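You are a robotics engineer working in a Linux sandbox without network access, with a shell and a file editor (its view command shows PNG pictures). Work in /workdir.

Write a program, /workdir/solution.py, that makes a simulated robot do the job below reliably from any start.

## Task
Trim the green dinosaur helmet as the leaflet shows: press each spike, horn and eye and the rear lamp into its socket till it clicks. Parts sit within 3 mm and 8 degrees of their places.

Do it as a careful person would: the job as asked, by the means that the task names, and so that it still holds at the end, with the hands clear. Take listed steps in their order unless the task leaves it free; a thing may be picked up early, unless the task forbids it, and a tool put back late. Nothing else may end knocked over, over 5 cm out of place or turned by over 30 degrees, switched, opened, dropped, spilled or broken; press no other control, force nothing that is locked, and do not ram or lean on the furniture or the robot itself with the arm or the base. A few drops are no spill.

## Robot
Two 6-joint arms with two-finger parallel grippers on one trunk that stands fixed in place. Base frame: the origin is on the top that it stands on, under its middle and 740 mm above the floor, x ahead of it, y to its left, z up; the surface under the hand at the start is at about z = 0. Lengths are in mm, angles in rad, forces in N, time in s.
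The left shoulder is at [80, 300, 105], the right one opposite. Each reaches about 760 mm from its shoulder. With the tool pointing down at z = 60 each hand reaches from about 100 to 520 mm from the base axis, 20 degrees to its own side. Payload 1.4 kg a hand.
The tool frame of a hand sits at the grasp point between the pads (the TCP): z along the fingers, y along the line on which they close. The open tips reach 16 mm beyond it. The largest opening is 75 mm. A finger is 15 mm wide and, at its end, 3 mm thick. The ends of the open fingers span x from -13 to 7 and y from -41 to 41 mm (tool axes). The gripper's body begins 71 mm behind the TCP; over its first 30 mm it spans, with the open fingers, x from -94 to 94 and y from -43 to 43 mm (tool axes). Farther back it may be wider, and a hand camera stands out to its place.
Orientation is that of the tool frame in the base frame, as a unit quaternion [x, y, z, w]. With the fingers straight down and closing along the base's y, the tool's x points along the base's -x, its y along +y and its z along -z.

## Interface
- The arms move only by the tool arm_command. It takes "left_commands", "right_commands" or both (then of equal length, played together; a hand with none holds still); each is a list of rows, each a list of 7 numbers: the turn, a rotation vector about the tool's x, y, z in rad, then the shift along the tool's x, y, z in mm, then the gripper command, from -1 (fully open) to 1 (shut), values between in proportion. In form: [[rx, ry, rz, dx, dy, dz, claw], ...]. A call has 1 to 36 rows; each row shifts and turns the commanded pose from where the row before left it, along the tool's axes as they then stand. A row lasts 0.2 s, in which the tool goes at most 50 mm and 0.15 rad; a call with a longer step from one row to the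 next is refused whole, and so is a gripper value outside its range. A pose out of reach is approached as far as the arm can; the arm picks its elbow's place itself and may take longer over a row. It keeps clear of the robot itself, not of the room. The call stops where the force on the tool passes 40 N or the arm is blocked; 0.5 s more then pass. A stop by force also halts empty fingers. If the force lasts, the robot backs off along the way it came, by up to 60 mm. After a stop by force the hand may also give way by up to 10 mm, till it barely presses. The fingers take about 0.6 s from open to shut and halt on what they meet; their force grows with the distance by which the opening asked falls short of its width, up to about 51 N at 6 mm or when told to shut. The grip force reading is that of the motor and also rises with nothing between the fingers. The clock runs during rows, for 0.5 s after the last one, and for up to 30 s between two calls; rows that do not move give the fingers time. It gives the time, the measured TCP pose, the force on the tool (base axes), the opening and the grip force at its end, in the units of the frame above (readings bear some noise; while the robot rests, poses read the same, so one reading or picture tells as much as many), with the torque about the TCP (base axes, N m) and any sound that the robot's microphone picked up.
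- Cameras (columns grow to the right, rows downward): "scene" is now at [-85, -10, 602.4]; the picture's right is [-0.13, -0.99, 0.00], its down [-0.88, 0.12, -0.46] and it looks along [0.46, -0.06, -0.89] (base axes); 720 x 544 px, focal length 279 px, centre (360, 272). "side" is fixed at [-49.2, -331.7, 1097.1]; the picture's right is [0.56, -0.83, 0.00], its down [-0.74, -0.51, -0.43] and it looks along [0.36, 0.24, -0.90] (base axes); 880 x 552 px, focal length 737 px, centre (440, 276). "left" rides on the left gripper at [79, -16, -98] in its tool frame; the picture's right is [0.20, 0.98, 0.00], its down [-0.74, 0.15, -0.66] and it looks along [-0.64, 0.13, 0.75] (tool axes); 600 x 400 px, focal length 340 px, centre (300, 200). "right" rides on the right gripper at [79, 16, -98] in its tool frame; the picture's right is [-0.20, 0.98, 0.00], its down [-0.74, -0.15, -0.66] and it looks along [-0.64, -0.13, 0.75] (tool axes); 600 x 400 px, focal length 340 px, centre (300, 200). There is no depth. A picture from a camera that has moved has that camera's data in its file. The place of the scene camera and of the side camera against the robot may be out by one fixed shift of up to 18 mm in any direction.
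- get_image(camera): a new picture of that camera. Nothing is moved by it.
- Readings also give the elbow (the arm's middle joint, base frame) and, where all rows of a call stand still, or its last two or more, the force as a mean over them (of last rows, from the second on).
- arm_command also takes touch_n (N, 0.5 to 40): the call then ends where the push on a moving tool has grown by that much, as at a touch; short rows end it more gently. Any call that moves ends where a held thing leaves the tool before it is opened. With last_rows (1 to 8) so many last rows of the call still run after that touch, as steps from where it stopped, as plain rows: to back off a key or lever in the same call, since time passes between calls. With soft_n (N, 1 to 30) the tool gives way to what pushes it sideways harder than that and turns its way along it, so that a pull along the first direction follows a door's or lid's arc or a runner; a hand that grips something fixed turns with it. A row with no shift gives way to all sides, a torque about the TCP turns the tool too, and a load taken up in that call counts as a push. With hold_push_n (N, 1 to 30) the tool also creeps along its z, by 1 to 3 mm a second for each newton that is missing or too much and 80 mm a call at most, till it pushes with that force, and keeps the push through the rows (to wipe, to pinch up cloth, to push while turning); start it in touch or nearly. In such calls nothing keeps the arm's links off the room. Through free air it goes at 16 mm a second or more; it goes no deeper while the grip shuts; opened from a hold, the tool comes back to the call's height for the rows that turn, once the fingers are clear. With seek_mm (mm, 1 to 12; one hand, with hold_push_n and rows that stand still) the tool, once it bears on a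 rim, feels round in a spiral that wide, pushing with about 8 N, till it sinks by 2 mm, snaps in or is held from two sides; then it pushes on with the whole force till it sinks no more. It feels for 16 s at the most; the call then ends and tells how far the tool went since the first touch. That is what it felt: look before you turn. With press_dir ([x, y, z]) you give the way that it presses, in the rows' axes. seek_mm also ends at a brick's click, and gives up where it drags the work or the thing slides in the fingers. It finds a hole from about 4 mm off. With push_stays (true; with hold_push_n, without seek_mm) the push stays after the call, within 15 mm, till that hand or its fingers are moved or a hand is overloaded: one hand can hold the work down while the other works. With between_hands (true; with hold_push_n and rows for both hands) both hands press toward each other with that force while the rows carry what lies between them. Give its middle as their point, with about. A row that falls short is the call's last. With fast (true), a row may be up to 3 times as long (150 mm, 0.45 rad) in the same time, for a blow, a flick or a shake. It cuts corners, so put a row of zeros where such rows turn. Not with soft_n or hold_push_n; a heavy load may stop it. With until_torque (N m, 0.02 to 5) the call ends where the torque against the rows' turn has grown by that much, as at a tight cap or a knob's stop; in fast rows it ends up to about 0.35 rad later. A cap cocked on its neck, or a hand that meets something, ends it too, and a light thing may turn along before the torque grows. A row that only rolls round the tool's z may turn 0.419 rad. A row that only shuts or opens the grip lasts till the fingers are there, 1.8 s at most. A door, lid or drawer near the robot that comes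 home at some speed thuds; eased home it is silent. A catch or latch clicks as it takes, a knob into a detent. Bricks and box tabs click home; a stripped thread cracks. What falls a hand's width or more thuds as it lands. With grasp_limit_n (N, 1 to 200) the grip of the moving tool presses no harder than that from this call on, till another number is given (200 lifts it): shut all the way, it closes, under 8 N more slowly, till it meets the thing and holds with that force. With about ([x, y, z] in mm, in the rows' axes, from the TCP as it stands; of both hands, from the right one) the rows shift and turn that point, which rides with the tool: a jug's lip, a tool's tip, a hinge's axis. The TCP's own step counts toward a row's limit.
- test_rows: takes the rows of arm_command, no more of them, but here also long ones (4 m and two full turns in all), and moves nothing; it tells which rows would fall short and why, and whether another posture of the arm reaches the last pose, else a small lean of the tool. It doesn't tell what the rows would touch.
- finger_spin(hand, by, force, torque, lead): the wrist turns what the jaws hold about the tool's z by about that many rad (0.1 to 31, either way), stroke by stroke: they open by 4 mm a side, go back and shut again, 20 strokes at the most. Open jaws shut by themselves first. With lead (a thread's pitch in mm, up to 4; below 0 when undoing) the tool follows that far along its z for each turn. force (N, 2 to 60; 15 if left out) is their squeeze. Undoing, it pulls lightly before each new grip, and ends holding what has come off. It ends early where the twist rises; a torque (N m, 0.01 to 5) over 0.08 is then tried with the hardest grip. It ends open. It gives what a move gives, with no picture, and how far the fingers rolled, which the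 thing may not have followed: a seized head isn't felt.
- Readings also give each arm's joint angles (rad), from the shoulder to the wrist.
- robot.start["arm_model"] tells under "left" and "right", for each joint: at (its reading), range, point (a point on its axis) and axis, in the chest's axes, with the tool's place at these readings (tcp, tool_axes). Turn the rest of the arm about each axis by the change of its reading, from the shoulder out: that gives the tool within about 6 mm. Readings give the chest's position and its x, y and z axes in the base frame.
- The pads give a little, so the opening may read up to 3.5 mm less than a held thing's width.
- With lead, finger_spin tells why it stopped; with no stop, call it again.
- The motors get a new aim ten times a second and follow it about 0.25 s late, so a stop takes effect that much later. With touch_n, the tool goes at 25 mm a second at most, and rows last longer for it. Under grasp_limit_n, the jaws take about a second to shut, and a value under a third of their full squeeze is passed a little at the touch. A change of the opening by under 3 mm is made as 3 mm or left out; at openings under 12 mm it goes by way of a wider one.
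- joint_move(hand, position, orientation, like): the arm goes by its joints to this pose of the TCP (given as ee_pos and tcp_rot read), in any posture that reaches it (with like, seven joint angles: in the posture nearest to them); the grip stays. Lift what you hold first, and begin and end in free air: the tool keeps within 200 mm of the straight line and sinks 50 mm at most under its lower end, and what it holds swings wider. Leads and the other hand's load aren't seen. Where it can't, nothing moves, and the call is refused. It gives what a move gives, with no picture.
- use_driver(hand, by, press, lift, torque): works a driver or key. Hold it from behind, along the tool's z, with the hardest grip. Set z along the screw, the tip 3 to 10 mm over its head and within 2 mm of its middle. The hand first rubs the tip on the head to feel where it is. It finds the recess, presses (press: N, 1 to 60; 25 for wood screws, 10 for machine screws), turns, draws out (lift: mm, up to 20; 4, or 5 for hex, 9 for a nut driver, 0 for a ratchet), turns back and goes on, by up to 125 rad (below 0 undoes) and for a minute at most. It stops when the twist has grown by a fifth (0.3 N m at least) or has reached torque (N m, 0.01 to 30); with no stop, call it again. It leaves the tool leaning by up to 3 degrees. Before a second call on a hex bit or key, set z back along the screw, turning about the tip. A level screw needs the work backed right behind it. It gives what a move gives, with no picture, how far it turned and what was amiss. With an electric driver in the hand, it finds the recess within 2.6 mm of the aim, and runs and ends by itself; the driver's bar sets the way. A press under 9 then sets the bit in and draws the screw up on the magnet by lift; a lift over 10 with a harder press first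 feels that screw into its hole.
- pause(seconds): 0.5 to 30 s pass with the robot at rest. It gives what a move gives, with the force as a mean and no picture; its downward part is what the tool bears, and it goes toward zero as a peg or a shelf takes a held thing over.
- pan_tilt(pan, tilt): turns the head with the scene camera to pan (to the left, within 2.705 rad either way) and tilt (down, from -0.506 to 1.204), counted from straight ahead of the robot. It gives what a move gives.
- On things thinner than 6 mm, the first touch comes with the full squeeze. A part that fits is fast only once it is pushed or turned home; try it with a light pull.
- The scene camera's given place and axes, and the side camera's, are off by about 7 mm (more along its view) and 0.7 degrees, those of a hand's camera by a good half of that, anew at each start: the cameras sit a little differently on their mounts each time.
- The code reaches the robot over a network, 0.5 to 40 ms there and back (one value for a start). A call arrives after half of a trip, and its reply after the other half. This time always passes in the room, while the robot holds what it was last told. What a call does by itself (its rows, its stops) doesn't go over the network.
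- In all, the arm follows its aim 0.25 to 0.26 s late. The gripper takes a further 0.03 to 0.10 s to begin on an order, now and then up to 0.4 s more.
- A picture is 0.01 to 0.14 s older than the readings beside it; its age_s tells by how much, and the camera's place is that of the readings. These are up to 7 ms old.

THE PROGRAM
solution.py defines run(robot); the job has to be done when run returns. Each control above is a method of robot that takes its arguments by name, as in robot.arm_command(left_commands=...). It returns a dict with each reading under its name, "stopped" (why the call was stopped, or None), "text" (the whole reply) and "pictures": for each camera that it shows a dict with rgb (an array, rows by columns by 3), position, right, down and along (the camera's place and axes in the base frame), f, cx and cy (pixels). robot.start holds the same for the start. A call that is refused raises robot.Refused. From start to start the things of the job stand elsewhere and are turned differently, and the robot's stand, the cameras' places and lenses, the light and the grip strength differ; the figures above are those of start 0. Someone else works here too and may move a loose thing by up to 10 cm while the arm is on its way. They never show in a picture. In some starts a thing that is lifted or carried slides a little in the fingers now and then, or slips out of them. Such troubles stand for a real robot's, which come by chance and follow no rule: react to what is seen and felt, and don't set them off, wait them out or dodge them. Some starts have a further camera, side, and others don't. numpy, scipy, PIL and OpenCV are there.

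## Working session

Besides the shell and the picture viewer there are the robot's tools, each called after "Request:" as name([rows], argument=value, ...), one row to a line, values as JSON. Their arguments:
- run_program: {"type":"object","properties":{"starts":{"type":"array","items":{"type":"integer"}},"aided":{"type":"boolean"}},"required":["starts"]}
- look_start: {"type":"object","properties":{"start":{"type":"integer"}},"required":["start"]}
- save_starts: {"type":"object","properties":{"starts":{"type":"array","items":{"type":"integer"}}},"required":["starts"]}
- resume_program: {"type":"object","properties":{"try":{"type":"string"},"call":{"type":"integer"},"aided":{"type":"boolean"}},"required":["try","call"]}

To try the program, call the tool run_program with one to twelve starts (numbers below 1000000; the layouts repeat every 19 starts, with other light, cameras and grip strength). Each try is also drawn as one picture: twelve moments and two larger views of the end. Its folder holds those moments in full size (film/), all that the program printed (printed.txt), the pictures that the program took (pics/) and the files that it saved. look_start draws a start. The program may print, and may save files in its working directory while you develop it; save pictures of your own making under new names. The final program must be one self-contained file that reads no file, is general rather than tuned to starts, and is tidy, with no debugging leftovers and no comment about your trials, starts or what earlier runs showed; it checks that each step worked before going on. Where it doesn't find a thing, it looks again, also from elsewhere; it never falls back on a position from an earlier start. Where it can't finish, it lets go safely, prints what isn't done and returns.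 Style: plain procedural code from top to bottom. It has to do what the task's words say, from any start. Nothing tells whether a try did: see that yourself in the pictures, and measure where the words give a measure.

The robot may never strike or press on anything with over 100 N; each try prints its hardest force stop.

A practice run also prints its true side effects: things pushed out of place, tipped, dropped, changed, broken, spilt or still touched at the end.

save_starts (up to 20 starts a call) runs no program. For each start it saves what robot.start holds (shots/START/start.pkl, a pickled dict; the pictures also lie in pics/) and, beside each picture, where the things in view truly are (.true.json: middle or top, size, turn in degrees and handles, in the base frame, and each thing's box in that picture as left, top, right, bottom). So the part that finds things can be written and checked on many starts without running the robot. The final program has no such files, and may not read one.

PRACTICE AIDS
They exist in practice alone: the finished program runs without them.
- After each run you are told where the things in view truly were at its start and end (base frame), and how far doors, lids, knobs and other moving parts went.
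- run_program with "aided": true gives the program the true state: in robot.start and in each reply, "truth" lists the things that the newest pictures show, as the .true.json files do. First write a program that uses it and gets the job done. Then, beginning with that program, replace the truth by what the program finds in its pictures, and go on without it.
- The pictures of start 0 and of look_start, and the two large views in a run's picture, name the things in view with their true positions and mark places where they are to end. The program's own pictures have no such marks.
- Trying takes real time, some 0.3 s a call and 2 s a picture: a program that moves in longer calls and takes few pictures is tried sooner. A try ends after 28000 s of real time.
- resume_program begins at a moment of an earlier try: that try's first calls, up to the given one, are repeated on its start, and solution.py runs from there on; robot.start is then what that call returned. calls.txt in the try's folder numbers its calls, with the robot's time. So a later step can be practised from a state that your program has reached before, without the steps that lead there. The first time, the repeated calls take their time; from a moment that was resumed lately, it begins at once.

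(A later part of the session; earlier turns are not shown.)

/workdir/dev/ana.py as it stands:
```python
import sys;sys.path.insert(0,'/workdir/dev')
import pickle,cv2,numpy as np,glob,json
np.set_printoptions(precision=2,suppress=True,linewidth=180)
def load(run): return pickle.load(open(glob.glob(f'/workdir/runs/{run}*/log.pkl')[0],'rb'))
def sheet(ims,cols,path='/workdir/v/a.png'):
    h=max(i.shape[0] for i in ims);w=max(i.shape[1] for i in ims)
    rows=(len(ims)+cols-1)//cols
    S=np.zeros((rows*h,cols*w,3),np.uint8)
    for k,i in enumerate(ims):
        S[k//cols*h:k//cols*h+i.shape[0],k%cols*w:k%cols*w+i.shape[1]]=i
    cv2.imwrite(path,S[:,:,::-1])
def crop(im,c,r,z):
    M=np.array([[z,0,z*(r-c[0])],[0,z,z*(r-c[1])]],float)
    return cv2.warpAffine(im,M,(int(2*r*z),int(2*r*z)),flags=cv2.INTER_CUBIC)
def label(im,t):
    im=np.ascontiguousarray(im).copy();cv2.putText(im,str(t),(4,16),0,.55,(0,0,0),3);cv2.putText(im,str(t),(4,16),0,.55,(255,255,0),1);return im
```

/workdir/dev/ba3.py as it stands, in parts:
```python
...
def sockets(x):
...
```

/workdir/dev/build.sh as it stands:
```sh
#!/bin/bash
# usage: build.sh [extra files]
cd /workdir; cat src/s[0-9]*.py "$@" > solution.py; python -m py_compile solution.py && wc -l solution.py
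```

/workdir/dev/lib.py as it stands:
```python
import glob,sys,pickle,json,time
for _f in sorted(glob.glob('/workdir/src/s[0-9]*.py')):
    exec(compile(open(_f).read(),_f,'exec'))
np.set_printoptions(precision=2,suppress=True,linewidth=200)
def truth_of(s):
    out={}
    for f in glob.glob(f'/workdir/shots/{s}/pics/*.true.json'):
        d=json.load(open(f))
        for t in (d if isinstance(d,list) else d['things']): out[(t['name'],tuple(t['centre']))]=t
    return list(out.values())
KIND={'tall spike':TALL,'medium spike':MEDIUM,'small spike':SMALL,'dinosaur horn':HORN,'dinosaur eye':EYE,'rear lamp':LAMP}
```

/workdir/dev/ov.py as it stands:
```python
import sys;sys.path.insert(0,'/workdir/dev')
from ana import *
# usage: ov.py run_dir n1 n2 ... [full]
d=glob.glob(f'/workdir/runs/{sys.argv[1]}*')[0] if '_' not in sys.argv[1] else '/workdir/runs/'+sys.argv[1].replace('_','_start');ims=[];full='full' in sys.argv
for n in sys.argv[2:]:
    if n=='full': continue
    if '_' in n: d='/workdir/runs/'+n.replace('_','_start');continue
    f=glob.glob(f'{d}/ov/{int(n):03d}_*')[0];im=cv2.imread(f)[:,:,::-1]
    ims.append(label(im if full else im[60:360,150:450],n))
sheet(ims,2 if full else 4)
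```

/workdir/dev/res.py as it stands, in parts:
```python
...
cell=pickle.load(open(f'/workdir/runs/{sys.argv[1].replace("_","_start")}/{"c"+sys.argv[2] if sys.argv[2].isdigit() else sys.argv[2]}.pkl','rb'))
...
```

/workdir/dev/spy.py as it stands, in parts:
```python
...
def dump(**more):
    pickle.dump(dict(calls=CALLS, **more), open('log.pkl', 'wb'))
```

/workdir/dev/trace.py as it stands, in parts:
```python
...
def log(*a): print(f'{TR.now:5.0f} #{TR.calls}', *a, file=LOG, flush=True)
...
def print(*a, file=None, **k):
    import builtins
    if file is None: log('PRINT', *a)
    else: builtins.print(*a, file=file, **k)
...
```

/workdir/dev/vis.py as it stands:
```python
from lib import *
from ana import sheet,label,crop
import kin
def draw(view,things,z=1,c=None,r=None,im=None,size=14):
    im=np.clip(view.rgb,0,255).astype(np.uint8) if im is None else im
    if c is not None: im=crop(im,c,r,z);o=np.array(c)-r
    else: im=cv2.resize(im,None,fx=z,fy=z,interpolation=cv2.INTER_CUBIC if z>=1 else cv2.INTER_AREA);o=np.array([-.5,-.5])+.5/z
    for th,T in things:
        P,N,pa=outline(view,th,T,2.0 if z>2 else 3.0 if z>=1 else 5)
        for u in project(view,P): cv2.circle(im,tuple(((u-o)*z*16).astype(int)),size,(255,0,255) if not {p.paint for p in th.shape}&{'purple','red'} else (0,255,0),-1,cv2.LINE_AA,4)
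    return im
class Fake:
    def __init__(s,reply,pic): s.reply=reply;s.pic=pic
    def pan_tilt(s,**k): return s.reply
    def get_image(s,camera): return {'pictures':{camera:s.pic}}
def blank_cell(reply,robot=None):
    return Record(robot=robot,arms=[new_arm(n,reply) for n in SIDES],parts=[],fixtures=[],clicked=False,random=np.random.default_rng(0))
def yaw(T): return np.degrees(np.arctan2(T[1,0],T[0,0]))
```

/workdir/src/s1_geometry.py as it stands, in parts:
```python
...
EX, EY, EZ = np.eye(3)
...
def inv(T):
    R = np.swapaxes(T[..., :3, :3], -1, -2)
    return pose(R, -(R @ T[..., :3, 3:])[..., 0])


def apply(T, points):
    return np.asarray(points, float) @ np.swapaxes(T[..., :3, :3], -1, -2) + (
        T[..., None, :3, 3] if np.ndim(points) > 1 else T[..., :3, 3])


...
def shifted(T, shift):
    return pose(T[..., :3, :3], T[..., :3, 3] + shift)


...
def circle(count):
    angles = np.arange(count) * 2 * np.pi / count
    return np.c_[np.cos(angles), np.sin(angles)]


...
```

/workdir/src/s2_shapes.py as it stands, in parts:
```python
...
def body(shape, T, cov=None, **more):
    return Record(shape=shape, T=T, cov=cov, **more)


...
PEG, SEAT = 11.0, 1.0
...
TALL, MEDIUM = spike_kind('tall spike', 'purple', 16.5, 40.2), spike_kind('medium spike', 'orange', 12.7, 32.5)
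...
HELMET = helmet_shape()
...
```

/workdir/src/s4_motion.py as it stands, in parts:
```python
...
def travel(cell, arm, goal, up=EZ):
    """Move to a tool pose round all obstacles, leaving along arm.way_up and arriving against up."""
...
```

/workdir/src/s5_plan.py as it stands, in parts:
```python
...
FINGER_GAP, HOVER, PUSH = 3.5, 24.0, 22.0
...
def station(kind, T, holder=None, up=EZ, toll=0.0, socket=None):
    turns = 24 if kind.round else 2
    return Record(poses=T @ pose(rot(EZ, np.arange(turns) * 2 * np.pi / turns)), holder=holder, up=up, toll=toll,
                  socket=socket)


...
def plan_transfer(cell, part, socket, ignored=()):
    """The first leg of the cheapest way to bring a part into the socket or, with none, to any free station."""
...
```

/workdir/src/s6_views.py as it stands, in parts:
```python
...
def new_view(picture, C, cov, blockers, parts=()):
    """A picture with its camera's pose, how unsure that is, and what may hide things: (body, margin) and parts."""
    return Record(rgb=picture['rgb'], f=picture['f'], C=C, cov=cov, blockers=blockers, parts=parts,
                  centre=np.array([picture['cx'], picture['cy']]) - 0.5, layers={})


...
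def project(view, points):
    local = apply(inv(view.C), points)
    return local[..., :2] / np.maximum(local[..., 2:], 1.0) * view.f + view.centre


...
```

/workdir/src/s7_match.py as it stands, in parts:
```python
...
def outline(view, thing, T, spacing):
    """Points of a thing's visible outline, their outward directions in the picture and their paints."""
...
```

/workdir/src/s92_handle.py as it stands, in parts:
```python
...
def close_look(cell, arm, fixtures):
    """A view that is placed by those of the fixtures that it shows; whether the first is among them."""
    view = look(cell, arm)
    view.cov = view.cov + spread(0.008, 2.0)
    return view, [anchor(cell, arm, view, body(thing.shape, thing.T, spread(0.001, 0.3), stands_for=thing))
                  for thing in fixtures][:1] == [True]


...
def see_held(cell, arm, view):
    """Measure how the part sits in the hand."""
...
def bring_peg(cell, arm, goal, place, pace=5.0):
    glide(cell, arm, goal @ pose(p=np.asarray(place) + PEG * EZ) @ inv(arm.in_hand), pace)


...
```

Request:
resume_program(try="011_start0", call=384, aided=true)

```text
start 0: the program ran to its end; ended at 637 s after 39 calls; force stops 0; side effects: dino spike5 is still touched; picture: runs/014_start0/film.png
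truly, at the start (base frame, mm): small spike middle [209.0, 52.0, 6.0], turned -146.0 degrees; medium spike middle [483.0, -426.0, 6.0], turned -139.0 degrees; tall spike middle [408.0, 80.0, 33.0], turned -90.0 degrees; tall spike middle [333.0, -460.0, 33.0], turned -90.0 degrees; medium spike middle [229.0, 168.0, 6.0], turned -156.0 degrees; small spike middle [349.0, -539.0, 6.0], turned -91.0 degrees; dinosaur horn middle [351.0, 320.0, 25.0], turned -135.0 degrees; dinosaur horn middle [396.0, -596.0, 9.0], turned 42.0 degrees; dinosaur eye middle [460.0, 160.0, 16.0], turned -68.0 degrees; dinosaur eye middle [198.0, -202.0, 16.0], turned 125.0 degrees; rear lamp middle [585.0, 2.0, 15.0], turned -62.0 degrees; dinosaur helmet middle [370.0, -120.0, 78.0], turned -90.0 degrees; leaflet middle [643.0, -367.0, 133.0], turned -96.0 degrees
truly, at the end (base frame, mm): small spike middle [209.0, 52.0, 6.0], turned -146.0 degrees; medium spike middle [483.0, -426.0, 6.0], turned -139.0 degrees; tall spike middle [280.0, -418.0, 13.0], turned 52.0 degrees; tall spike middle [339.0, -120.0, 154.0], turned -90.0 degrees; medium spike middle [410.0, -119.0, 158.0], turned 90.0 degrees; small spike middle [349.0, -539.0, 6.0], turned -91.0 degrees; dinosaur horn middle [351.0, 320.0, 25.0], turned -135.0 degrees; dinosaur horn middle [396.0, -596.0, 9.0], turned 42.0 degrees; dinosaur eye middle [460.0, 160.0, 16.0], turned -68.0 degrees; dinosaur eye middle [198.0, -202.0, 16.0], turned 125.0 degrees; rear lamp middle [585.0, 2.0, 15.0], turned -62.0 degrees; dinosaur helmet middle [369.0, -120.0, 78.0], turned -90.0 degrees; leaflet middle [643.0, -367.0, 133.0], turned -96.0 degrees
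 peg [0.7 1.6 7.4] mine [ 46.4   1.6 164.0] true [ 44.0   2.0 168.0] 18 90.0 [370.0, -121.0, 78.0] -90.0 tilt 17.7
{'s': {'name': 'tall spike', 'centre': [340.0, -121.0, 154.0], 'size': [12.0, 28.0, 52.0], 'yaw': -90.0, 'tilt': 12, 'foot_top_z': [126.0, 182.0]}, 'p': {'name': 'medium spike', 'centre': [414.0, -119.0, 168.0], 'size': [12.0, 28.0, 44.0], 'yaw': 90.0, 'tilt': 18, 'foot_top_z': [142.0, 193.0]}, 'h': {'name': 'dinosaur helmet', 'centre': [370.0, -121.0, 78.0], 'size': [191.0, 235.0, 126.0], 'yaw': -90.0, 'tilt': 0, 'foot_top_z': [15.0, 141.0]}} [[   1.0   -0.0    0.0  367.6]
 [   0.0    1.0   -0.0 -117.6]
 [  -0.0    0.0    1.0    1.5]
 [   0.0    0.0    0.0    1.0]]
1 peg [-0.3  0.3  2.8] mine [ 44.1   0.5 159.9] true [ 42.0   1.0 164.0] 17 90.0 [370.0, -121.0, 78.0] -90.0 tilt 17.7
2 peg [-3.5  1.7 12.2] mine [ 43.3   1.8 170.0] true [ 41.0   3.0 174.0] 17 90.0 [370.0, -121.0, 78.0] -90.0 tilt 16.3
3 peg [-2.7  4.0  8.7] mine [ 43.4   4.1 166.3] true [ 41.0   5.0 170.0] 18 90.0 [370.0, -121.0, 78.0] -90.0 tilt 17.3
4 peg [0.8 4.6 4.1] mine [ 45.8   4.7 160.7] true [ 43.0   6.0 165.0] 19 90.0 [370.0, -121.0, 78.0] -90.0 tilt 18.5
5 peg [ 2.0 -0.6  6.3] mine [ 47.4  -0.4 162.5] true [ 45.0   0.0 167.0] 18 90.0 [370.0, -121.0, 78.0] -90.0 tilt 17.9
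6 peg [-1.0  3.6  5.6] mine [ 44.3   3.8 162.8] true [ 42.0   4.0 167.0] 18 90.0 [370.0, -121.0, 78.0] -90.0 tilt 17.8
7 peg [-2.6  3.0  2.7] mine [ 41.5   3.1 160.6] true [ 39.0   4.0 165.0] 18 90.0 [370.0, -121.0, 78.0] -90.0 tilt 16.7
8 peg [-4.9  2.5  9.1] mine [ 41.7   2.5 167.2] true [ 39.0   3.0 171.0] 18 90.0 [370.0, -121.0, 78.0] -90.0 tilt 18.2
9 peg [ 1.0  1.6 12.0] mine [ 47.9   1.6 168.3] true [ 46.0   2.0 173.0] 17 90.0 [370.0, -121.0, 78.0] -90.0 tilt 17.5
10 peg [2.2 2.5 9.8] mine [ 48.5   2.5 165.9] true [ 46.0   3.0 170.0] 18 90.0 [370.0, -121.0, 78.0] -90.0 tilt 17.5
11 peg [ 3.9 -0.1 -8.0] mine [ 44.2   0.0 148.5] true [ 41.0   0.0 152.0] 18 90.0 [370.0, -120.0, 78.0] -90.0 tilt 15.8
12 peg [ 0.5  2.3 -2.7] mine [ 43.0   2.4 154.5] true [ 40.0   3.0 158.0] 18 90.0 [369.0, -120.0, 78.0] -90.0 tilt 17.1
13 peg [ 0.8  2.6 -2.5] mine [ 43.3   2.4 154.6] true [ 41.0   3.0 158.0] 18 90.0 [369.0, -120.0, 78.0] -90.0 tilt 17.1
14 peg [-0.2  1.4 -2.5] mine [ 42.3   1.2 154.9] true [ 40.0   2.0 158.0] 17 90.0 [369.0, -120.0, 78.0] -90.0 tilt 16.8
15 peg [-0.4  1.4 -2.4] mine [ 42.3   1.2 155.0] true [ 40.0   2.0 158.0] 17 90.0 [369.0, -120.0, 78.0] -90.0 tilt 17.3
real 605 sim 637 clicked 1
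```

```bash
cd /workdir; ls runs/014_start0/ov runs/014_start0/pics | head -60 | tr '\n' ' '; grep -E "held|anchor" runs/014_start0/trace.txt | head -8 | cut -c1-170; cd dev; python - <<'E'
from ana import *
fs=sorted(glob.glob('../runs/014_start0/ov/*'))
ims=[label(cv2.resize(cv2.imread(fs[k])[:,:,::-1][110:330,190:410],None,fx=2,fy=2,interpolation=cv2.INTER_CUBIC),k) for k in (1,11,12)]
ps=sorted(glob.glob('../runs/014_start0/pics/*right.png'))
print(len(ps))
ims+=[label(cv2.resize(cv2.imread(ps[k-16])[:,:,::-1][110:330,190:410],None,fx=2,fy=2,interpolation=cv2.INTER_CUBIC),k) for k in (1,11,12)]
sheet(ims,3)
E
```

```text
runs/014_start0/ov: 001_held.jpg 002_held.jpg 003_held.jpg 004_held.jpg 005_held.jpg 006_held.jpg 007_held.jpg 008_held.jpg 009_held.jpg 010_held.jpg 011_held.jpg 012_held.jpg 013_held.jpg 014_held.jpg 015_held.jpg 016_held.jpg  runs/014_start0/pics: 425_right.json 425_right.png 427_right.json 427_right.png 429_right.json 429_right.png 431_right.json 431_right.png 433_right.json 433_right.png 435_right.json 435_right.png 437_right.json 437_right.png 439_right.json 439_right.png 441_right.json 441_right.png 443_right.json 443_right.png 446_right.json 446_right.png 448_right.json 448_right.png 451_right.json 451_right.png 454_right.json 454_right.png 457_right.json 457_right.png 460_right.json 460_right.png 463_right.json 463_right.png   612 #386  anchor green 0.52/204 hand [0.1 0.2 0.1][-1.0 -0.9 -1.7] thing  
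  612 #386  held 0.74/47 w11.2 change [-0.2 -0.3  0.1][-0.3 -0.1  0.6] vs plan [ 0.2 -2.3  0.6][-3.5 -0.2  2.1] ov1
  612 #388  anchor green 0.51/205 hand [-0.0  0.0  0.3][-0.8  1.3  0.1] thing  
  612 #388  held 0.75/46 w11.2 change [ 0.2  0.0 -0.0][ 0.0 -0.0 -0.0] vs plan [ 0.3 -2.3  0.5][-3.4 -0.2  2.1] ov2
  614 #390  anchor green 0.53/194 hand [ 0.0 -0.2 -0.2][ 0.7 -1.4 -0.3] thing  
  614 #390  held 0.75/47 w11.2 change [-0.2 -1.0 -0.3][-0.3  0.0  0.2] vs plan [ 0.1 -3.3  0.2][-3.7 -0.1  2.2] ov3
  615 #392  anchor green 0.51/204 hand [-0.0 -0.0  0.3][-0.8  1.5 -0.0] thing  
  615 #392  held 0.72/47 w11.2 change [ 0.0 -0.2  0.0][ 0.1  0.0 -0.2] vs plan [ 0.1 -3.4  0.2][-3.6 -0.1  2.0] ov4
17
```

View /workdir/v/a.png

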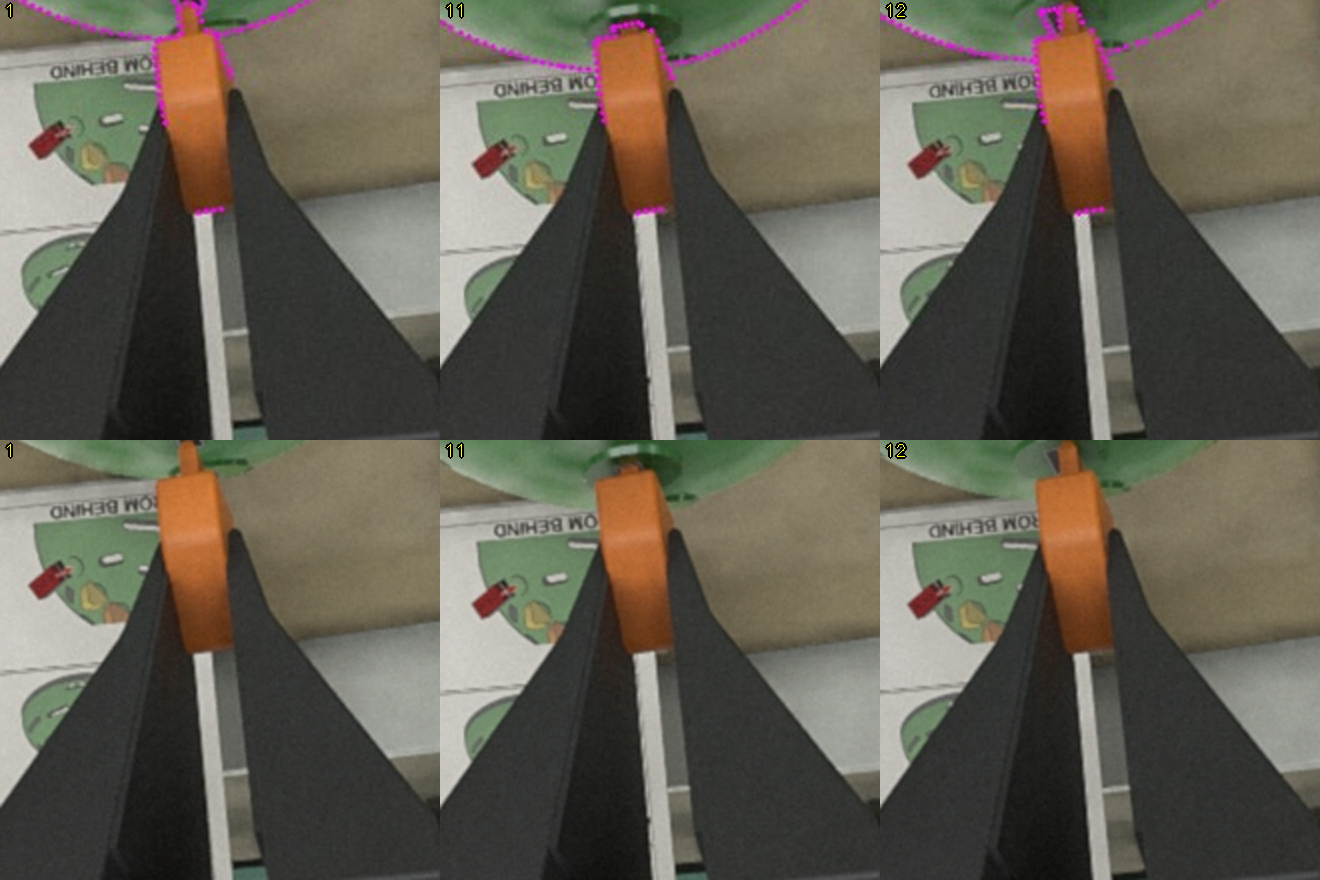

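```bash
cd /workdir; cat > dev/e15.py <<'E'

def go(cell):
    arm = [a for a in cell.arms if a.held is not None][0]; part = arm.held
    plan = plan_transfer(cell, part, cell.sockets[3]); goal, up = plan.goal, plan.station.up
    travel(cell, arm, shifted(goal, HOVER * up) @ inv(arm.in_hand), up)
    out = []; rng = np.random.default_rng(0)
    for k in range(8):
        view, seen = close_look(cell, arm, [cell.helmet]); see_held(cell, arm, view)
        view.layers.clear()
        out.append(dict(rgb=view.rgb, C=view.C, f=view.f, centre=view.centre, H=cell.helmet.T, P=part.T, hand=view.hand.T, w=arm.opening, truth=TR.truth, goal=goal, cov=view.cov))
        bring_peg(cell, arm, goal, rng.uniform((-3, -3, 4), (3, 3, 20)))
        if k >= 4: bring_peg(cell, arm, goal, rng.uniform((-1, -1, -9), (4, 1, -9)))
    pickle.dump(out, open('log.pkl', 'wb'))
E
cd dev; python res.py 011_0 384 dev/e15.py
```

```text
CompletedProcess(args=['/workdir/dev/build.sh', 'dev/trace.py', '/tmp/res_tail.py', 'dev/e15.py'], returncode=0, stdout='1913 solution.py\n', stderr='')
```

Request:
resume_program(try="011_start0", call=384, aided=true)

```text
start 0: the program ran to its end; ended at 626 s after 21 calls; force stops 0; side effects: dino spike5 is still touched; picture: runs/015_start0/film.png
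truly, at the start (base frame, mm): small spike middle [209.0, 52.0, 6.0], turned -146.0 degrees; medium spike middle [483.0, -426.0, 6.0], turned -139.0 degrees; tall spike middle [408.0, 80.0, 33.0], turned -90.0 degrees; tall spike middle [333.0, -460.0, 33.0], turned -90.0 degrees; medium spike middle [229.0, 168.0, 6.0], turned -156.0 degrees; small spike middle [349.0, -539.0, 6.0], turned -91.0 degrees; dinosaur horn middle [351.0, 320.0, 25.0], turned -135.0 degrees; dinosaur horn middle [396.0, -596.0, 9.0], turned 42.0 degrees; dinosaur eye middle [460.0, 160.0, 16.0], turned -68.0 degrees; dinosaur eye middle [198.0, -202.0, 16.0], turned 125.0 degrees; rear lamp middle [585.0, 2.0, 15.0], turned -62.0 degrees; dinosaur helmet middle [370.0, -120.0, 78.0], turned -90.0 degrees; leaflet middle [643.0, -367.0, 133.0], turned -96.0 degrees
truly, at the end (base frame, mm): small spike middle [209.0, 52.0, 6.0], turned -146.0 degrees; medium spike middle [483.0, -426.0, 6.0], turned -139.0 degrees; tall spike middle [340.0, -121.0, 154.0], turned -90.0 degrees; medium spike middle [411.0, -118.0, 158.0], turned 90.0 degrees; small spike middle [349.0, -539.0, 6.0], turned -91.0 degrees; dinosaur horn middle [351.0, 320.0, 25.0], turned -135.0 degrees; dinosaur horn middle [396.0, -596.0, 9.0], turned 42.0 degrees; dinosaur eye middle [460.0, 160.0, 16.0], turned -68.0 degrees; dinosaur eye middle [198.0, -202.0, 16.0], turned 125.0 degrees; rear lamp middle [585.0, 2.0, 15.0], turned -62.0 degrees; dinosaur helmet middle [370.0, -121.0, 78.0], turned -90.0 degrees; leaflet middle [643.0, -367.0, 133.0], turned -96.0 degrees
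real 30 sim 626 clicked 1
```

```bash
cd /workdir/dev; cat > g1.py <<'E'
from lib import *
from ana import sheet,crop,label
L=pickle.load(open('../runs/015_start0/log.pkl','rb'));ims=[]
for k in (0,2,4,5,6,7):
    d=L[k];v=new_view(dict(rgb=d['rgb'],f=d['f'],cx=d['centre'][0]+.5,cy=d['centre'][1]+.5),d['C'],None,[])
    c=project(v,d['goal'][:3,3]);im=crop(d['rgb'],c,44,5).copy()
    P=[apply(d['H'],p.points) for p in HELMET[2:13]]+[outline(v,body(HELMET,d['H']),d['H'],3)[0],outline(v,body(MEDIUM.shape,d['P']),d['P'],3)[0]]
    for u in project(v,np.vstack(P)): cv2.circle(im,tuple(((u-c+44)*5).astype(int)),1,(255,0,255),-1)
    ims.append(label(im,f"{k} {apply(inv(d['goal'])@d['P'],-PEG*EZ)}"))
sheet(ims,3)
E
python g1.py
```

```text
(no output)
```

View /workdir/v/a.png

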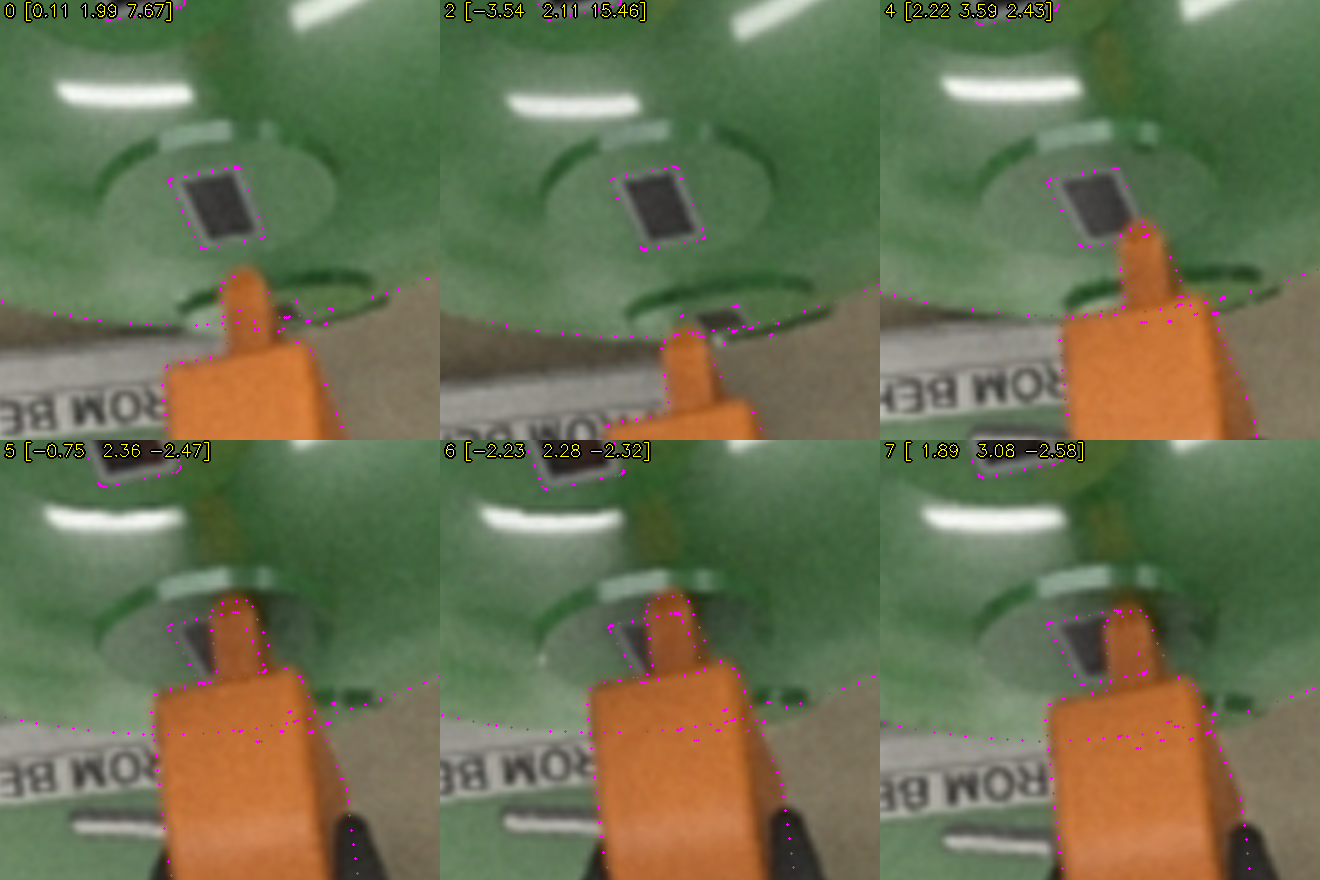

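```bash
cd /workdir; grep -B3 "not seen clearly" runs/011_start0/trace.txt runs/011_start[23]/trace.txt | grep -E "DELIVER|anchor" | cut -c1-170 | awk 'NR%5==1||NR%5==2' | head -20; grep -A9 -m3 "push" runs/011_start0/trace.txt | head -0; grep -E "push|CLICK" runs/011_start*/trace.txt | cut -c10-120 | head -70
```

```text
runs/011_start0/trace.txt- 1304 #877 DELIVER horn left w19 p85 c0.0 ->S 2.9 [ 332.7 -165.2  123.2]
runs/011_start0/trace.txt- 1310 #879  anchor green 0.19/47 hand [0.0 0.0 0.0][0.0 0.0 0.0] thing  ov137
runs/011_start0/trace.txt- 1314 #883  anchor green 0.15/44 hand [0.0 0.0 0.0][0.0 0.0 0.0] thing  ov139
runs/011_start0/trace.txt- 1314 #883 DELIVER horn left w19 p85 c0.0 ->S 5.3 [ 332.7 -165.2  123.2]
runs/011_start0/trace.txt- 1445 #962 DELIVER lamp left w22 p75 c1.5 ->S 5.5 [ 460.5 -117.3  101.0]
runs/011_start0/trace.txt- 1448 #964  anchor green 0.38/161 hand [0.0 0.0 0.0][0.0 0.0 0.0] thing  ov161
runs/011_start0/trace.txt- 1454 #968  anchor green 0.37/150 hand [0.0 0.0 0.0][0.0 0.0 0.0] thing  ov163
runs/011_start0/trace.txt- 1454 #968 DELIVER lamp left w22 p75 c1.5 ->S 5.9 [ 460.5 -117.3  101.0]
runs/011_start2/trace.txt-  698 #431 DELIVER horn left w19 p40 c0.2 ->S 0.6 [ 329.9 -116.9  123.0]
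runs/011_start2/trace.txt-  710 #433  anchor green 0.38/204 hand [0.0 0.0 0.0][0.0 0.0 0.0] thing  ov64
runs/011_start2/trace.txt-  733 #437  anchor green 0.41/198 hand [0.0 0.0 0.0][0.0 0.0 0.0] thing  ov66
runs/011_start2/trace.txt-  733 #437 DELIVER horn left w19 p40 c0.2 ->S 0.8 [ 329.9 -116.9  123.0]
runs/011_start2/trace.txt-  915 #513 DELIVER lamp left w22 p85 c1.0 ->S 3.8 [ 458.4 -163.0  100.7]
runs/011_start2/trace.txt-  922 #515  anchor green 0.32/249 hand [0.0 0.0 0.0][0.0 0.0 0.0] thing  ov88
runs/011_start2/trace.txt-  928 #519  anchor green 0.32/246 hand [0.0 0.0 0.0][0.0 0.0 0.0] thing  ov90
runs/011_start2/trace.txt-  928 #519 DELIVER lamp left w22 p85 c1.0 ->S 6.8 [ 458.4 -163.0  100.7]
runs/011_start2/trace.txt-  933 #523 DELIVER lamp left w22 p85 c1.0 ->S 6.8 [ 458.4 -163.0  100.7]
runs/011_start2/trace.txt-  936 #525  anchor green 0.31/260 hand [0.0 0.0 0.0][0.0 0.0 0.0] thing  ov93
start0/trace.txt:  349 #204   push F 7.5 side 0.4 depth -1.9 side 1.8 turn 0.3 w11.2
start0/trace.txt:  350 #205   push F 13.3 side 0.4 depth -2.6 side 2.0 turn 0.2 w11.2
start0/trace.txt:  351 #206   push F 15.0 side 1.9 depth -3.1 side 2.1 turn 0.2 w11.2
start0/trace.txt:  352 #207   push F 20.5 side 1.0 depth -4.5 side 2.3 turn 0.2 w11.2
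start0/trace.txt:  353 #208   push F -1.5 side 1.0 depth -2.3 side 2.1 turn 0.4 w11.2
start0/trace.txt:  353 #208 CLICK
start0/trace.txt:  930 #636   push F 19.0 side 1.6 depth 4.8 side 0.2 turn 0.7 w11.2
start0/trace.txt:  931 #637   push F 22.7 side 0.8 depth 2.7 side 1.6 turn 1.1 w11.2
start0/trace.txt:  932 #638   push F 27.4 side 1.2 depth 2.6 side 1.7 turn 1.1 w11.2
start0/trace.txt:  934 #639   push F 32.4 side 2.3 depth 2.4 side 1.5 turn 1.1 w11.2
start0/trace.txt:  935 #640   push F 33.2 side 2.1 depth 2.2 side 1.6 turn 1.0 w11.2
start0/trace.txt:  936 #641   push F 34.8 side 3.2 depth 2.1 side 1.6 turn 0.9 w11.2
start0/trace.txt:  937 #642   push F 12.0 side 1.3 depth 5.0 side 0.5 turn 1.4 w11.2
start0/trace.txt:  937 #642 NOCLICK
start0/trace.txt: 1075 #751   push F 8.0 side 2.9 depth -3.1 side 2.2 turn 0.7 w11.2
start0/trace.txt: 1076 #752   push F 14.6 side 4.4 depth -4.4 side 2.4 turn 0.9 w11.2
start0/trace.txt: 1077 #753   push F 15.3 side 6.6 depth -5.0 side 2.8 turn 0.9 w11.2
start0/trace.txt: 1078 #754   push F 19.0 side 7.3 depth -6.4 side 3.1 turn 1.3 w11.2
start0/trace.txt: 1079 #755   push F 19.0 side 9.6 depth -8.0 side 3.4 turn 1.7 w11.2
start0/trace.txt: 1080 #756   push F -3.8 side 2.5 depth -2.3 side 2.6 turn 1.0 w11.2
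start0/trace.txt: 1080 #756 CLICK
start0/trace.txt: 1190 #826   push F 6.4 side 1.3 depth -2.8 side 0.4 turn 0.2 w17.7
start0/trace.txt: 1192 #827   push F 12.6 side 0.6 depth -3.8 side 1.0 turn 0.3 w17.7
start0/trace.txt: 1193 #828   push F 14.6 side 1.1 depth -4.3 side 1.5 turn 0.4 w17.7
start0/trace.txt: 1194 #829   push F 18.0 side 1.4 depth -5.5 side 1.7 turn 0.3 w17.7
start0/trace.txt: 1195 #830   push F -0.4 side 1.3 depth -2.7 side 0.5 turn 0.1 w17.7
start0/trace.txt: 1195 #830 CLICK
start0/trace.txt: 1352 #905   push F 6.1 side 0.6 depth -0.5 side 1.7 turn 0.5 w24.8
start0/trace.txt: 1354 #906   push F 9.8 side 0.6 depth -0.8 side 2.0 turn 0.6 w24.8
start0/trace.txt: 1355 #907   push F 12.0 side 1.8 depth -0.9 side 2.1 turn 0.6 w24.8
start0/trace.txt: 1356 #908   push F 16.4 side 1.6 depth -1.2 side 2.0 turn 0.8 w24.8
start0/trace.txt: 1357 #909   push F 15.7 side 1.5 depth -2.1 side 2.1 turn 0.9 w24.8
start0/trace.txt: 1358 #910   push F 1.1 side 0.3 depth -0.9 side 0.4 turn 0.2 w24.8
start0/trace.txt: 1358 #910 CLICK
start0/trace.txt: 1394 #935   push F 8.3 side 0.6 depth -1.4 side 1.9 turn 0.5 w24.5
start0/trace.txt: 1395 #936   push F 13.9 side 0.6 depth -1.8 side 2.3 turn 0.5 w24.5
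start0/trace.txt: 1396 #937   push F 16.1 side 0.5 depth -2.7 side 2.6 turn 0.7 w24.5
start0/trace.txt: 1398 #938   push F 1.0 side 2.0 depth -1.6 side 0.8 turn 0.5 w24.5
start0/trace.txt: 1398 #938 CLICK
start2/trace.txt:  164 #74   push F 7.9 side 0.6 depth -3.1 side 0.8 turn 0.4 w11.0
start2/trace.txt:  166 #75   push F 12.6 side 0.2 depth -3.7 side 0.9 turn 0.5 w11.0
start2/trace.txt:  167 #76   push F 17.1 side 0.4 depth -5.2 side 0.8 turn 0.5 w11.0
start2/trace.txt:  168 #77   push F -2.2 side 0.7 depth -2.9 side 0.5 turn 0.2 w11.0
start2/trace.txt:  168 #77 CLICK
start2/trace.txt:  231 #137   push F 9.5 side 0.3 depth -2.0 side 1.0 turn 0.4 w11.0
start2/trace.txt:  232 #138   push F 13.2 side 0.7 depth -2.9 side 1.5 turn 0.4 w11.0
start2/trace.txt:  233 #139   push F 16.6 side 1.1 depth -5.2 side 1.5 turn 0.4 w11.0
start2/trace.txt:  234 #140   push F -0.6 side 0.3 depth -2.4 side 0.7 turn 0.3 w11.0
start2/trace.txt:  234 #140 CLICK
start2/trace.txt:  792 #461   push F 21.0 side 3.7 depth 6.0 side 1.3 turn 1.0 w25.1
start2/trace.txt:  794 #462   push F 26.7 side 3.2 depth 5.2 side 2.0 turn 1.6 w25.1
start2/trace.txt:  795 #463   push F 29.6 side 2.6 depth 5.0 side 2.5 turn 1.6 w25.1
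start2/trace.txt:  796 #464   push F 31.5 side 3.2 depth 3.1 side 5.0 turn 2.1 w25.1
start2/trace.txt:  797 #465   push F 32.9 side 1.8 depth 2.1 side 6.7 turn 2.4 w25.1
start2/trace.txt:  798 #466   push F 36.9 side 1.1 depth 1.7 side 7.2 turn 2.5 w25.1
start2/trace.txt:  799 #467   push F 10.2 side 3.1 depth 6.3 side 0.4 turn 1.4 w25.1
start2/trace.txt:  799 #467 NOCLICK
start3/trace.txt:  182 #80   push F 7.4 side 0.5 depth -2.4 side 1.3 turn 0.5 w11.0
start3/trace.txt:  183 #81   push F 12.3 side 0.4 depth -3.7 side 1.5 turn 0.6 w11.0
start3/trace.txt:  184 #82   push F 15.2 side 1.5 depth -4.3 side 2.0 turn 0.7 w11.0
start3/trace.txt:  186 #83   push F 18.9 side 1.0 depth -5.8 side 2.0 turn 0.9 w11.0
start3/trace.txt:  187 #84   push F -1.4 side 0.6 depth -2.8 side 0.8 turn 0.2 w11.0
start3/trace.txt:  187 #84 CLICK
start3/trace.txt:  268 #162   push F 7.8 side 0.1 depth -2.2 side 1.8 turn 0.5 w11.0
start3/trace.txt:  269 #163   push F 13.4 side 1.7 depth -3.6 side 2.3 turn 0.7 w11.0
start3/trace.txt:  270 #164   push F 16.3 side 1.0 depth -5.7 side 2.4 turn 0.9 w11.0
start3/trace.txt:  271 #165   push F 18.9 side 1.3 depth -7.4 side 3.2 turn 1.1 w11.0
start3/trace.txt:  273 #166   push F 2.7 side 1.2 depth -2.7 side 1.0 turn 0.4 w11.0
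start3/trace.txt:  273 #166 CLICK
start3/trace.txt:  354 #206   push F 17.8 side 0.8 depth 2.8 side 2.1 turn 0.7 w11.0
```

```bash
cd /workdir; python dev/ov.py 011_0 137 161 011_2 64 88 full
```

```text
(no output)
```

View /workdir/v/a.png

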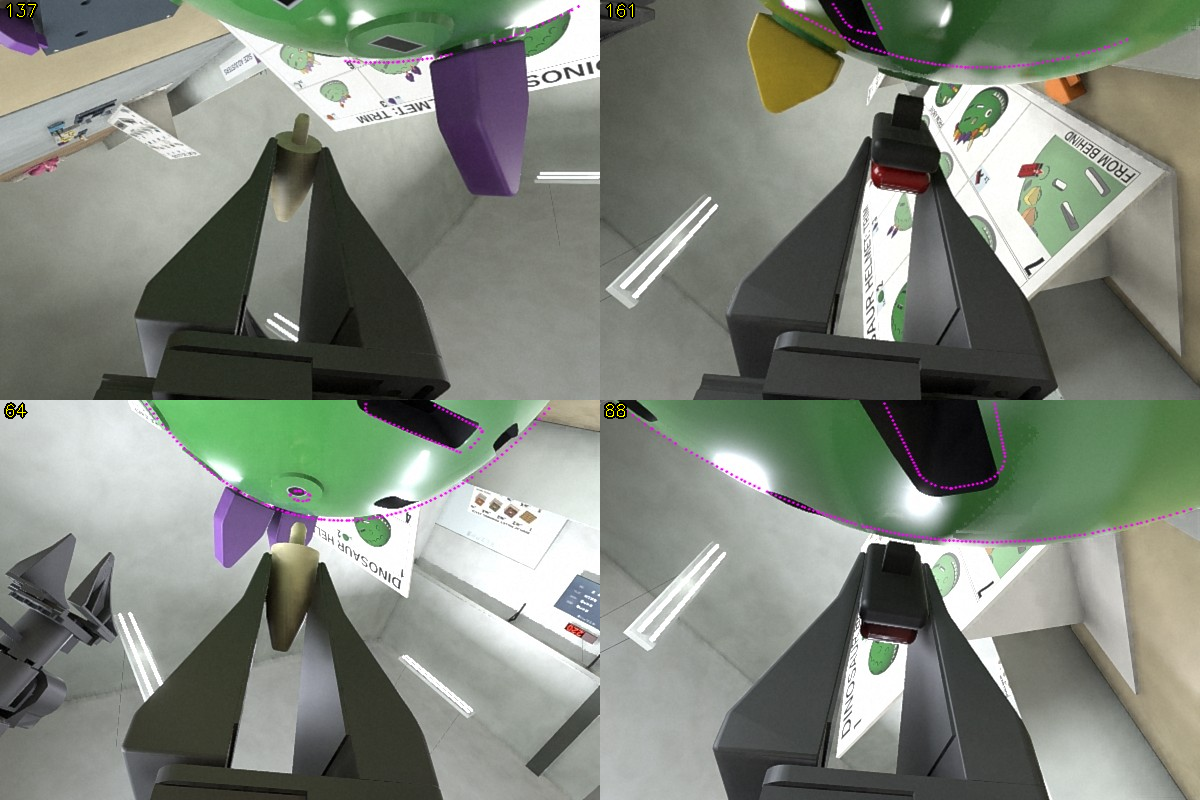

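```bash
cd /workdir; cat dev/shapefit.py | head -60; cat dev/d1.py | head -30; ls /tmp/c010_* ; ls runs/011_start2/pics | sed -n 1,400p | grep -E "^(43[0-9]|51[0-9])_.*png" | tr '\n' ' '
```

```text
from vis import *
def edge_points(view,thing,T,reach,spacing=2.0,minstep=1.0):
    P,N,pa=outline(view,thing,T,spacing)
    if len(P)<5: return np.zeros((0,2)),np.zeros((0,2)),np.zeros(0)
    off=np.arange(-reach-1,reach+1.1,.5);u0=project(view,P);px=u0+off[:,None,None]*N
    st=edge_steps(view,pa,px,N,1);b,h,a=st[:-2],st[1:-1],st[2:]
    lk=h/(4+abs(h))*((h>=b)&(h>a))*np.exp(-.5*(off[1:-1,None]/reach)**2);at=lk.argmax(0),np.arange(len(P))
    m=off[1:-1][at[0]]+.25*np.clip((b[at]-a[at])/np.minimum(b[at]-2*h[at]+a[at],-1e-6),-2,2)
    ok=(lk[at]>0)&(h[at]>minstep)
    return u0[ok],(u0+m[:,None]*N)[ok],support(h[at][ok])
def hull_dist(uv,pts):
    H=uv[cv2.convexHull(uv.astype(np.float32),returnPoints=False).ravel()]
    e=np.roll(H,-1,0)-H;n=unit(e[:,::-1]*(1,-1));n*=np.sign(((H-H.mean(0))*n).sum(1))[:,None]
    return (pts@n.T-(H*n).sum(1)).max(1)
def shapefit(items,points_of,shape_of,x0,xsig,poses,reaches=(6,4,3,2,2,1.5),minstep=1.0,wmax=200):
    """items: Record(view,key,arg,T(step)->pose of thing, or C(step)); poses: key->(step0,cov)"""
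    keys=list(poses);x=np.array(x0,float);xsig=np.array(xsig,float);nx=len(x);S={k:np.array(poses[k][0],float) for k in keys}
    for reach in reaches:
        A=block_diag(np.diag(xsig**-2),*[np.linalg.inv(poses[k][1]) for k in keys]);b=A@np.concatenate([x0-x]+[poses[k][0]-S[k] for k in keys]);R=[]
        for it in items:
            T=it.T(S[it.key]);u0,u,w=edge_points(it.view,body(shape_of(x,it.arg),T),T,reach,minstep=minstep)
            if len(u)<5: continue
            pcs=points_of(x,it.arg);own=np.argmin([abs(hull_dist(project(it.view,apply(T,p)),u0)) for p in pcs],0)
            def res(pcs,T):
                r=np.zeros(len(u))
                for k,p in enumerate(pcs):
                    if (own==k).any(): r[own==k]=hull_dist(project(it.view,apply(T,p)),u[own==k])
                return r
            r=res(pcs,T);J=np.zeros((len(u),len(b)));o=nx+6*keys.index(it.key)
            for j in range(nx): J[:,j]=(res(points_of(x+.02*np.eye(nx)[j],it.arg),T)-r)/.02
            for j,h in enumerate([2e-4]*3+[.02]*3): J[:,o+j]=(res(pcs,it.T(S[it.key]+h*np.eye(6)[j]))-r)/h
            W=w**2/(1+(r/(.3*reach))**2)/.5**2*min(1,wmax/len(u));A+=J.T@(J*W[:,None]);b-=J.T@(W*r);R.append(r);it.r=r
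        d=np.linalg.solve(A,b);x+=d[:nx]
        for j,k in enumerate(keys): S[k]+=d[nx+6*j:nx+6*j+6]
        R=np.concatenate(R)
    print('n',len(R),'median|r|',np.median(abs(R)).round(3),'within .5:',(abs(R)<.5).mean().round(2))
    return x,np.sqrt(np.diag(np.linalg.inv(A)))[:nx],S
from vis import *
import lib
for s in (1,5,11,13,16,18):
    cell,shots,marks,truth=pickle.load(open(f'/tmp/c010_{s}.pkl','rb'))
    off=(cell.helmet.T[:3,3]-[u for u in truth_of(s) if 'helmet' in u['name']][0]['centre'])*(1,1,0)
    cell.parts+=[body(k.shape,None,kind=k,socket=None) for k,_ in STEPS]
    for t in cell.trays: t.holes=TRAY_HOLES;t.shape=TRAY
    P=[t for t in truth if t['name'] in KIND];V=[view_of(cell,shots[i]) for i in sorted(shots)[:22]];t0=time.time()
    refit_leaflet(cell,V);n=[0];ex=examine
    def spy(*a):
        G=ex(*a);n.append(f'{G.kind.name[:4]}{G.score:.2f}');return G
    lib.examine=spy;spot_parts(cell,V,14);lib.examine=ex
    for t in cell.trays: find_holes(cell,t,V)
    out=[]
    for p in cell.parts:
        if p.T is None: out.append(p.kind.name+' MISSING');continue
        c=apply(p.T,(0,0,(p.kind.height-11)/2));t=min([t for t in P if KIND[t['name']] is p.kind],key=lambda t:norm(t['centre']+off-c))
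        out.append(f"{norm(t['centre']+off-c):.0f}/{np.degrees(np.arccos(p.T[2,2]))-t['tilt']:.0f}")
    print(s,*out,[(len(t.holes),len(t.shape)-1) for t in cell.trays],f'{time.time()-t0:.0f}s\n    ',*n[1:])
/tmp/c010_1.pkl
/tmp/c010_11.pkl
/tmp/c010_13.pkl
/tmp/c010_16.pkl
/tmp/c010_18.pkl
/tmp/c010_5.pkl
430_left.png 438_right.png 518_right.png 
```

```bash
cd /workdir/dev; python - <<'E'
from ana import *
a=cv2.imread(glob.glob('../runs/011_start2/ov/064*')[0])[:,:,::-1];b=cv2.imread(glob.glob('../runs/011_start2/ov/088*')[0])[:,:,::-1]
fs=sorted(glob.glob('../runs/011_start2/pics/0[0-4]*_right.png'))
ims=[crop(a,(450,60),70,3),crop(b,(190,90),70,3),crop(b,(340,50),70,3)]+[crop(cv2.imread(f)[:,:,::-1],(300,150),105,2) for f in fs[3:6]]
sheet(ims,3)
E
cat vis.py | head -30
```

```text
from lib import *
from ana import sheet,label,crop
import kin
def draw(view,things,z=1,c=None,r=None,im=None,size=14):
    im=np.clip(view.rgb,0,255).astype(np.uint8) if im is None else im
    if c is not None: im=crop(im,c,r,z);o=np.array(c)-r
    else: im=cv2.resize(im,None,fx=z,fy=z,interpolation=cv2.INTER_CUBIC if z>=1 else cv2.INTER_AREA);o=np.array([-.5,-.5])+.5/z
    for th,T in things:
        P,N,pa=outline(view,th,T,2.0 if z>2 else 3.0 if z>=1 else 5)
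        for u in project(view,P): cv2.circle(im,tuple(((u-o)*z*16).astype(int)),size,(255,0,255) if not {p.paint for p in th.shape}&{'purple','red'} else (0,255,0),-1,cv2.LINE_AA,4)
    return im
class Fake:
    def __init__(s,reply,pic): s.reply=reply;s.pic=pic
    def pan_tilt(s,**k): return s.reply
    def get_image(s,camera): return {'pictures':{camera:s.pic}}
def blank_cell(reply,robot=None):
    return Record(robot=robot,arms=[new_arm(n,reply) for n in SIDES],parts=[],fixtures=[],clicked=False,random=np.random.default_rng(0))
def yaw(T): return np.degrees(np.arctan2(T[1,0],T[0,0]))
```

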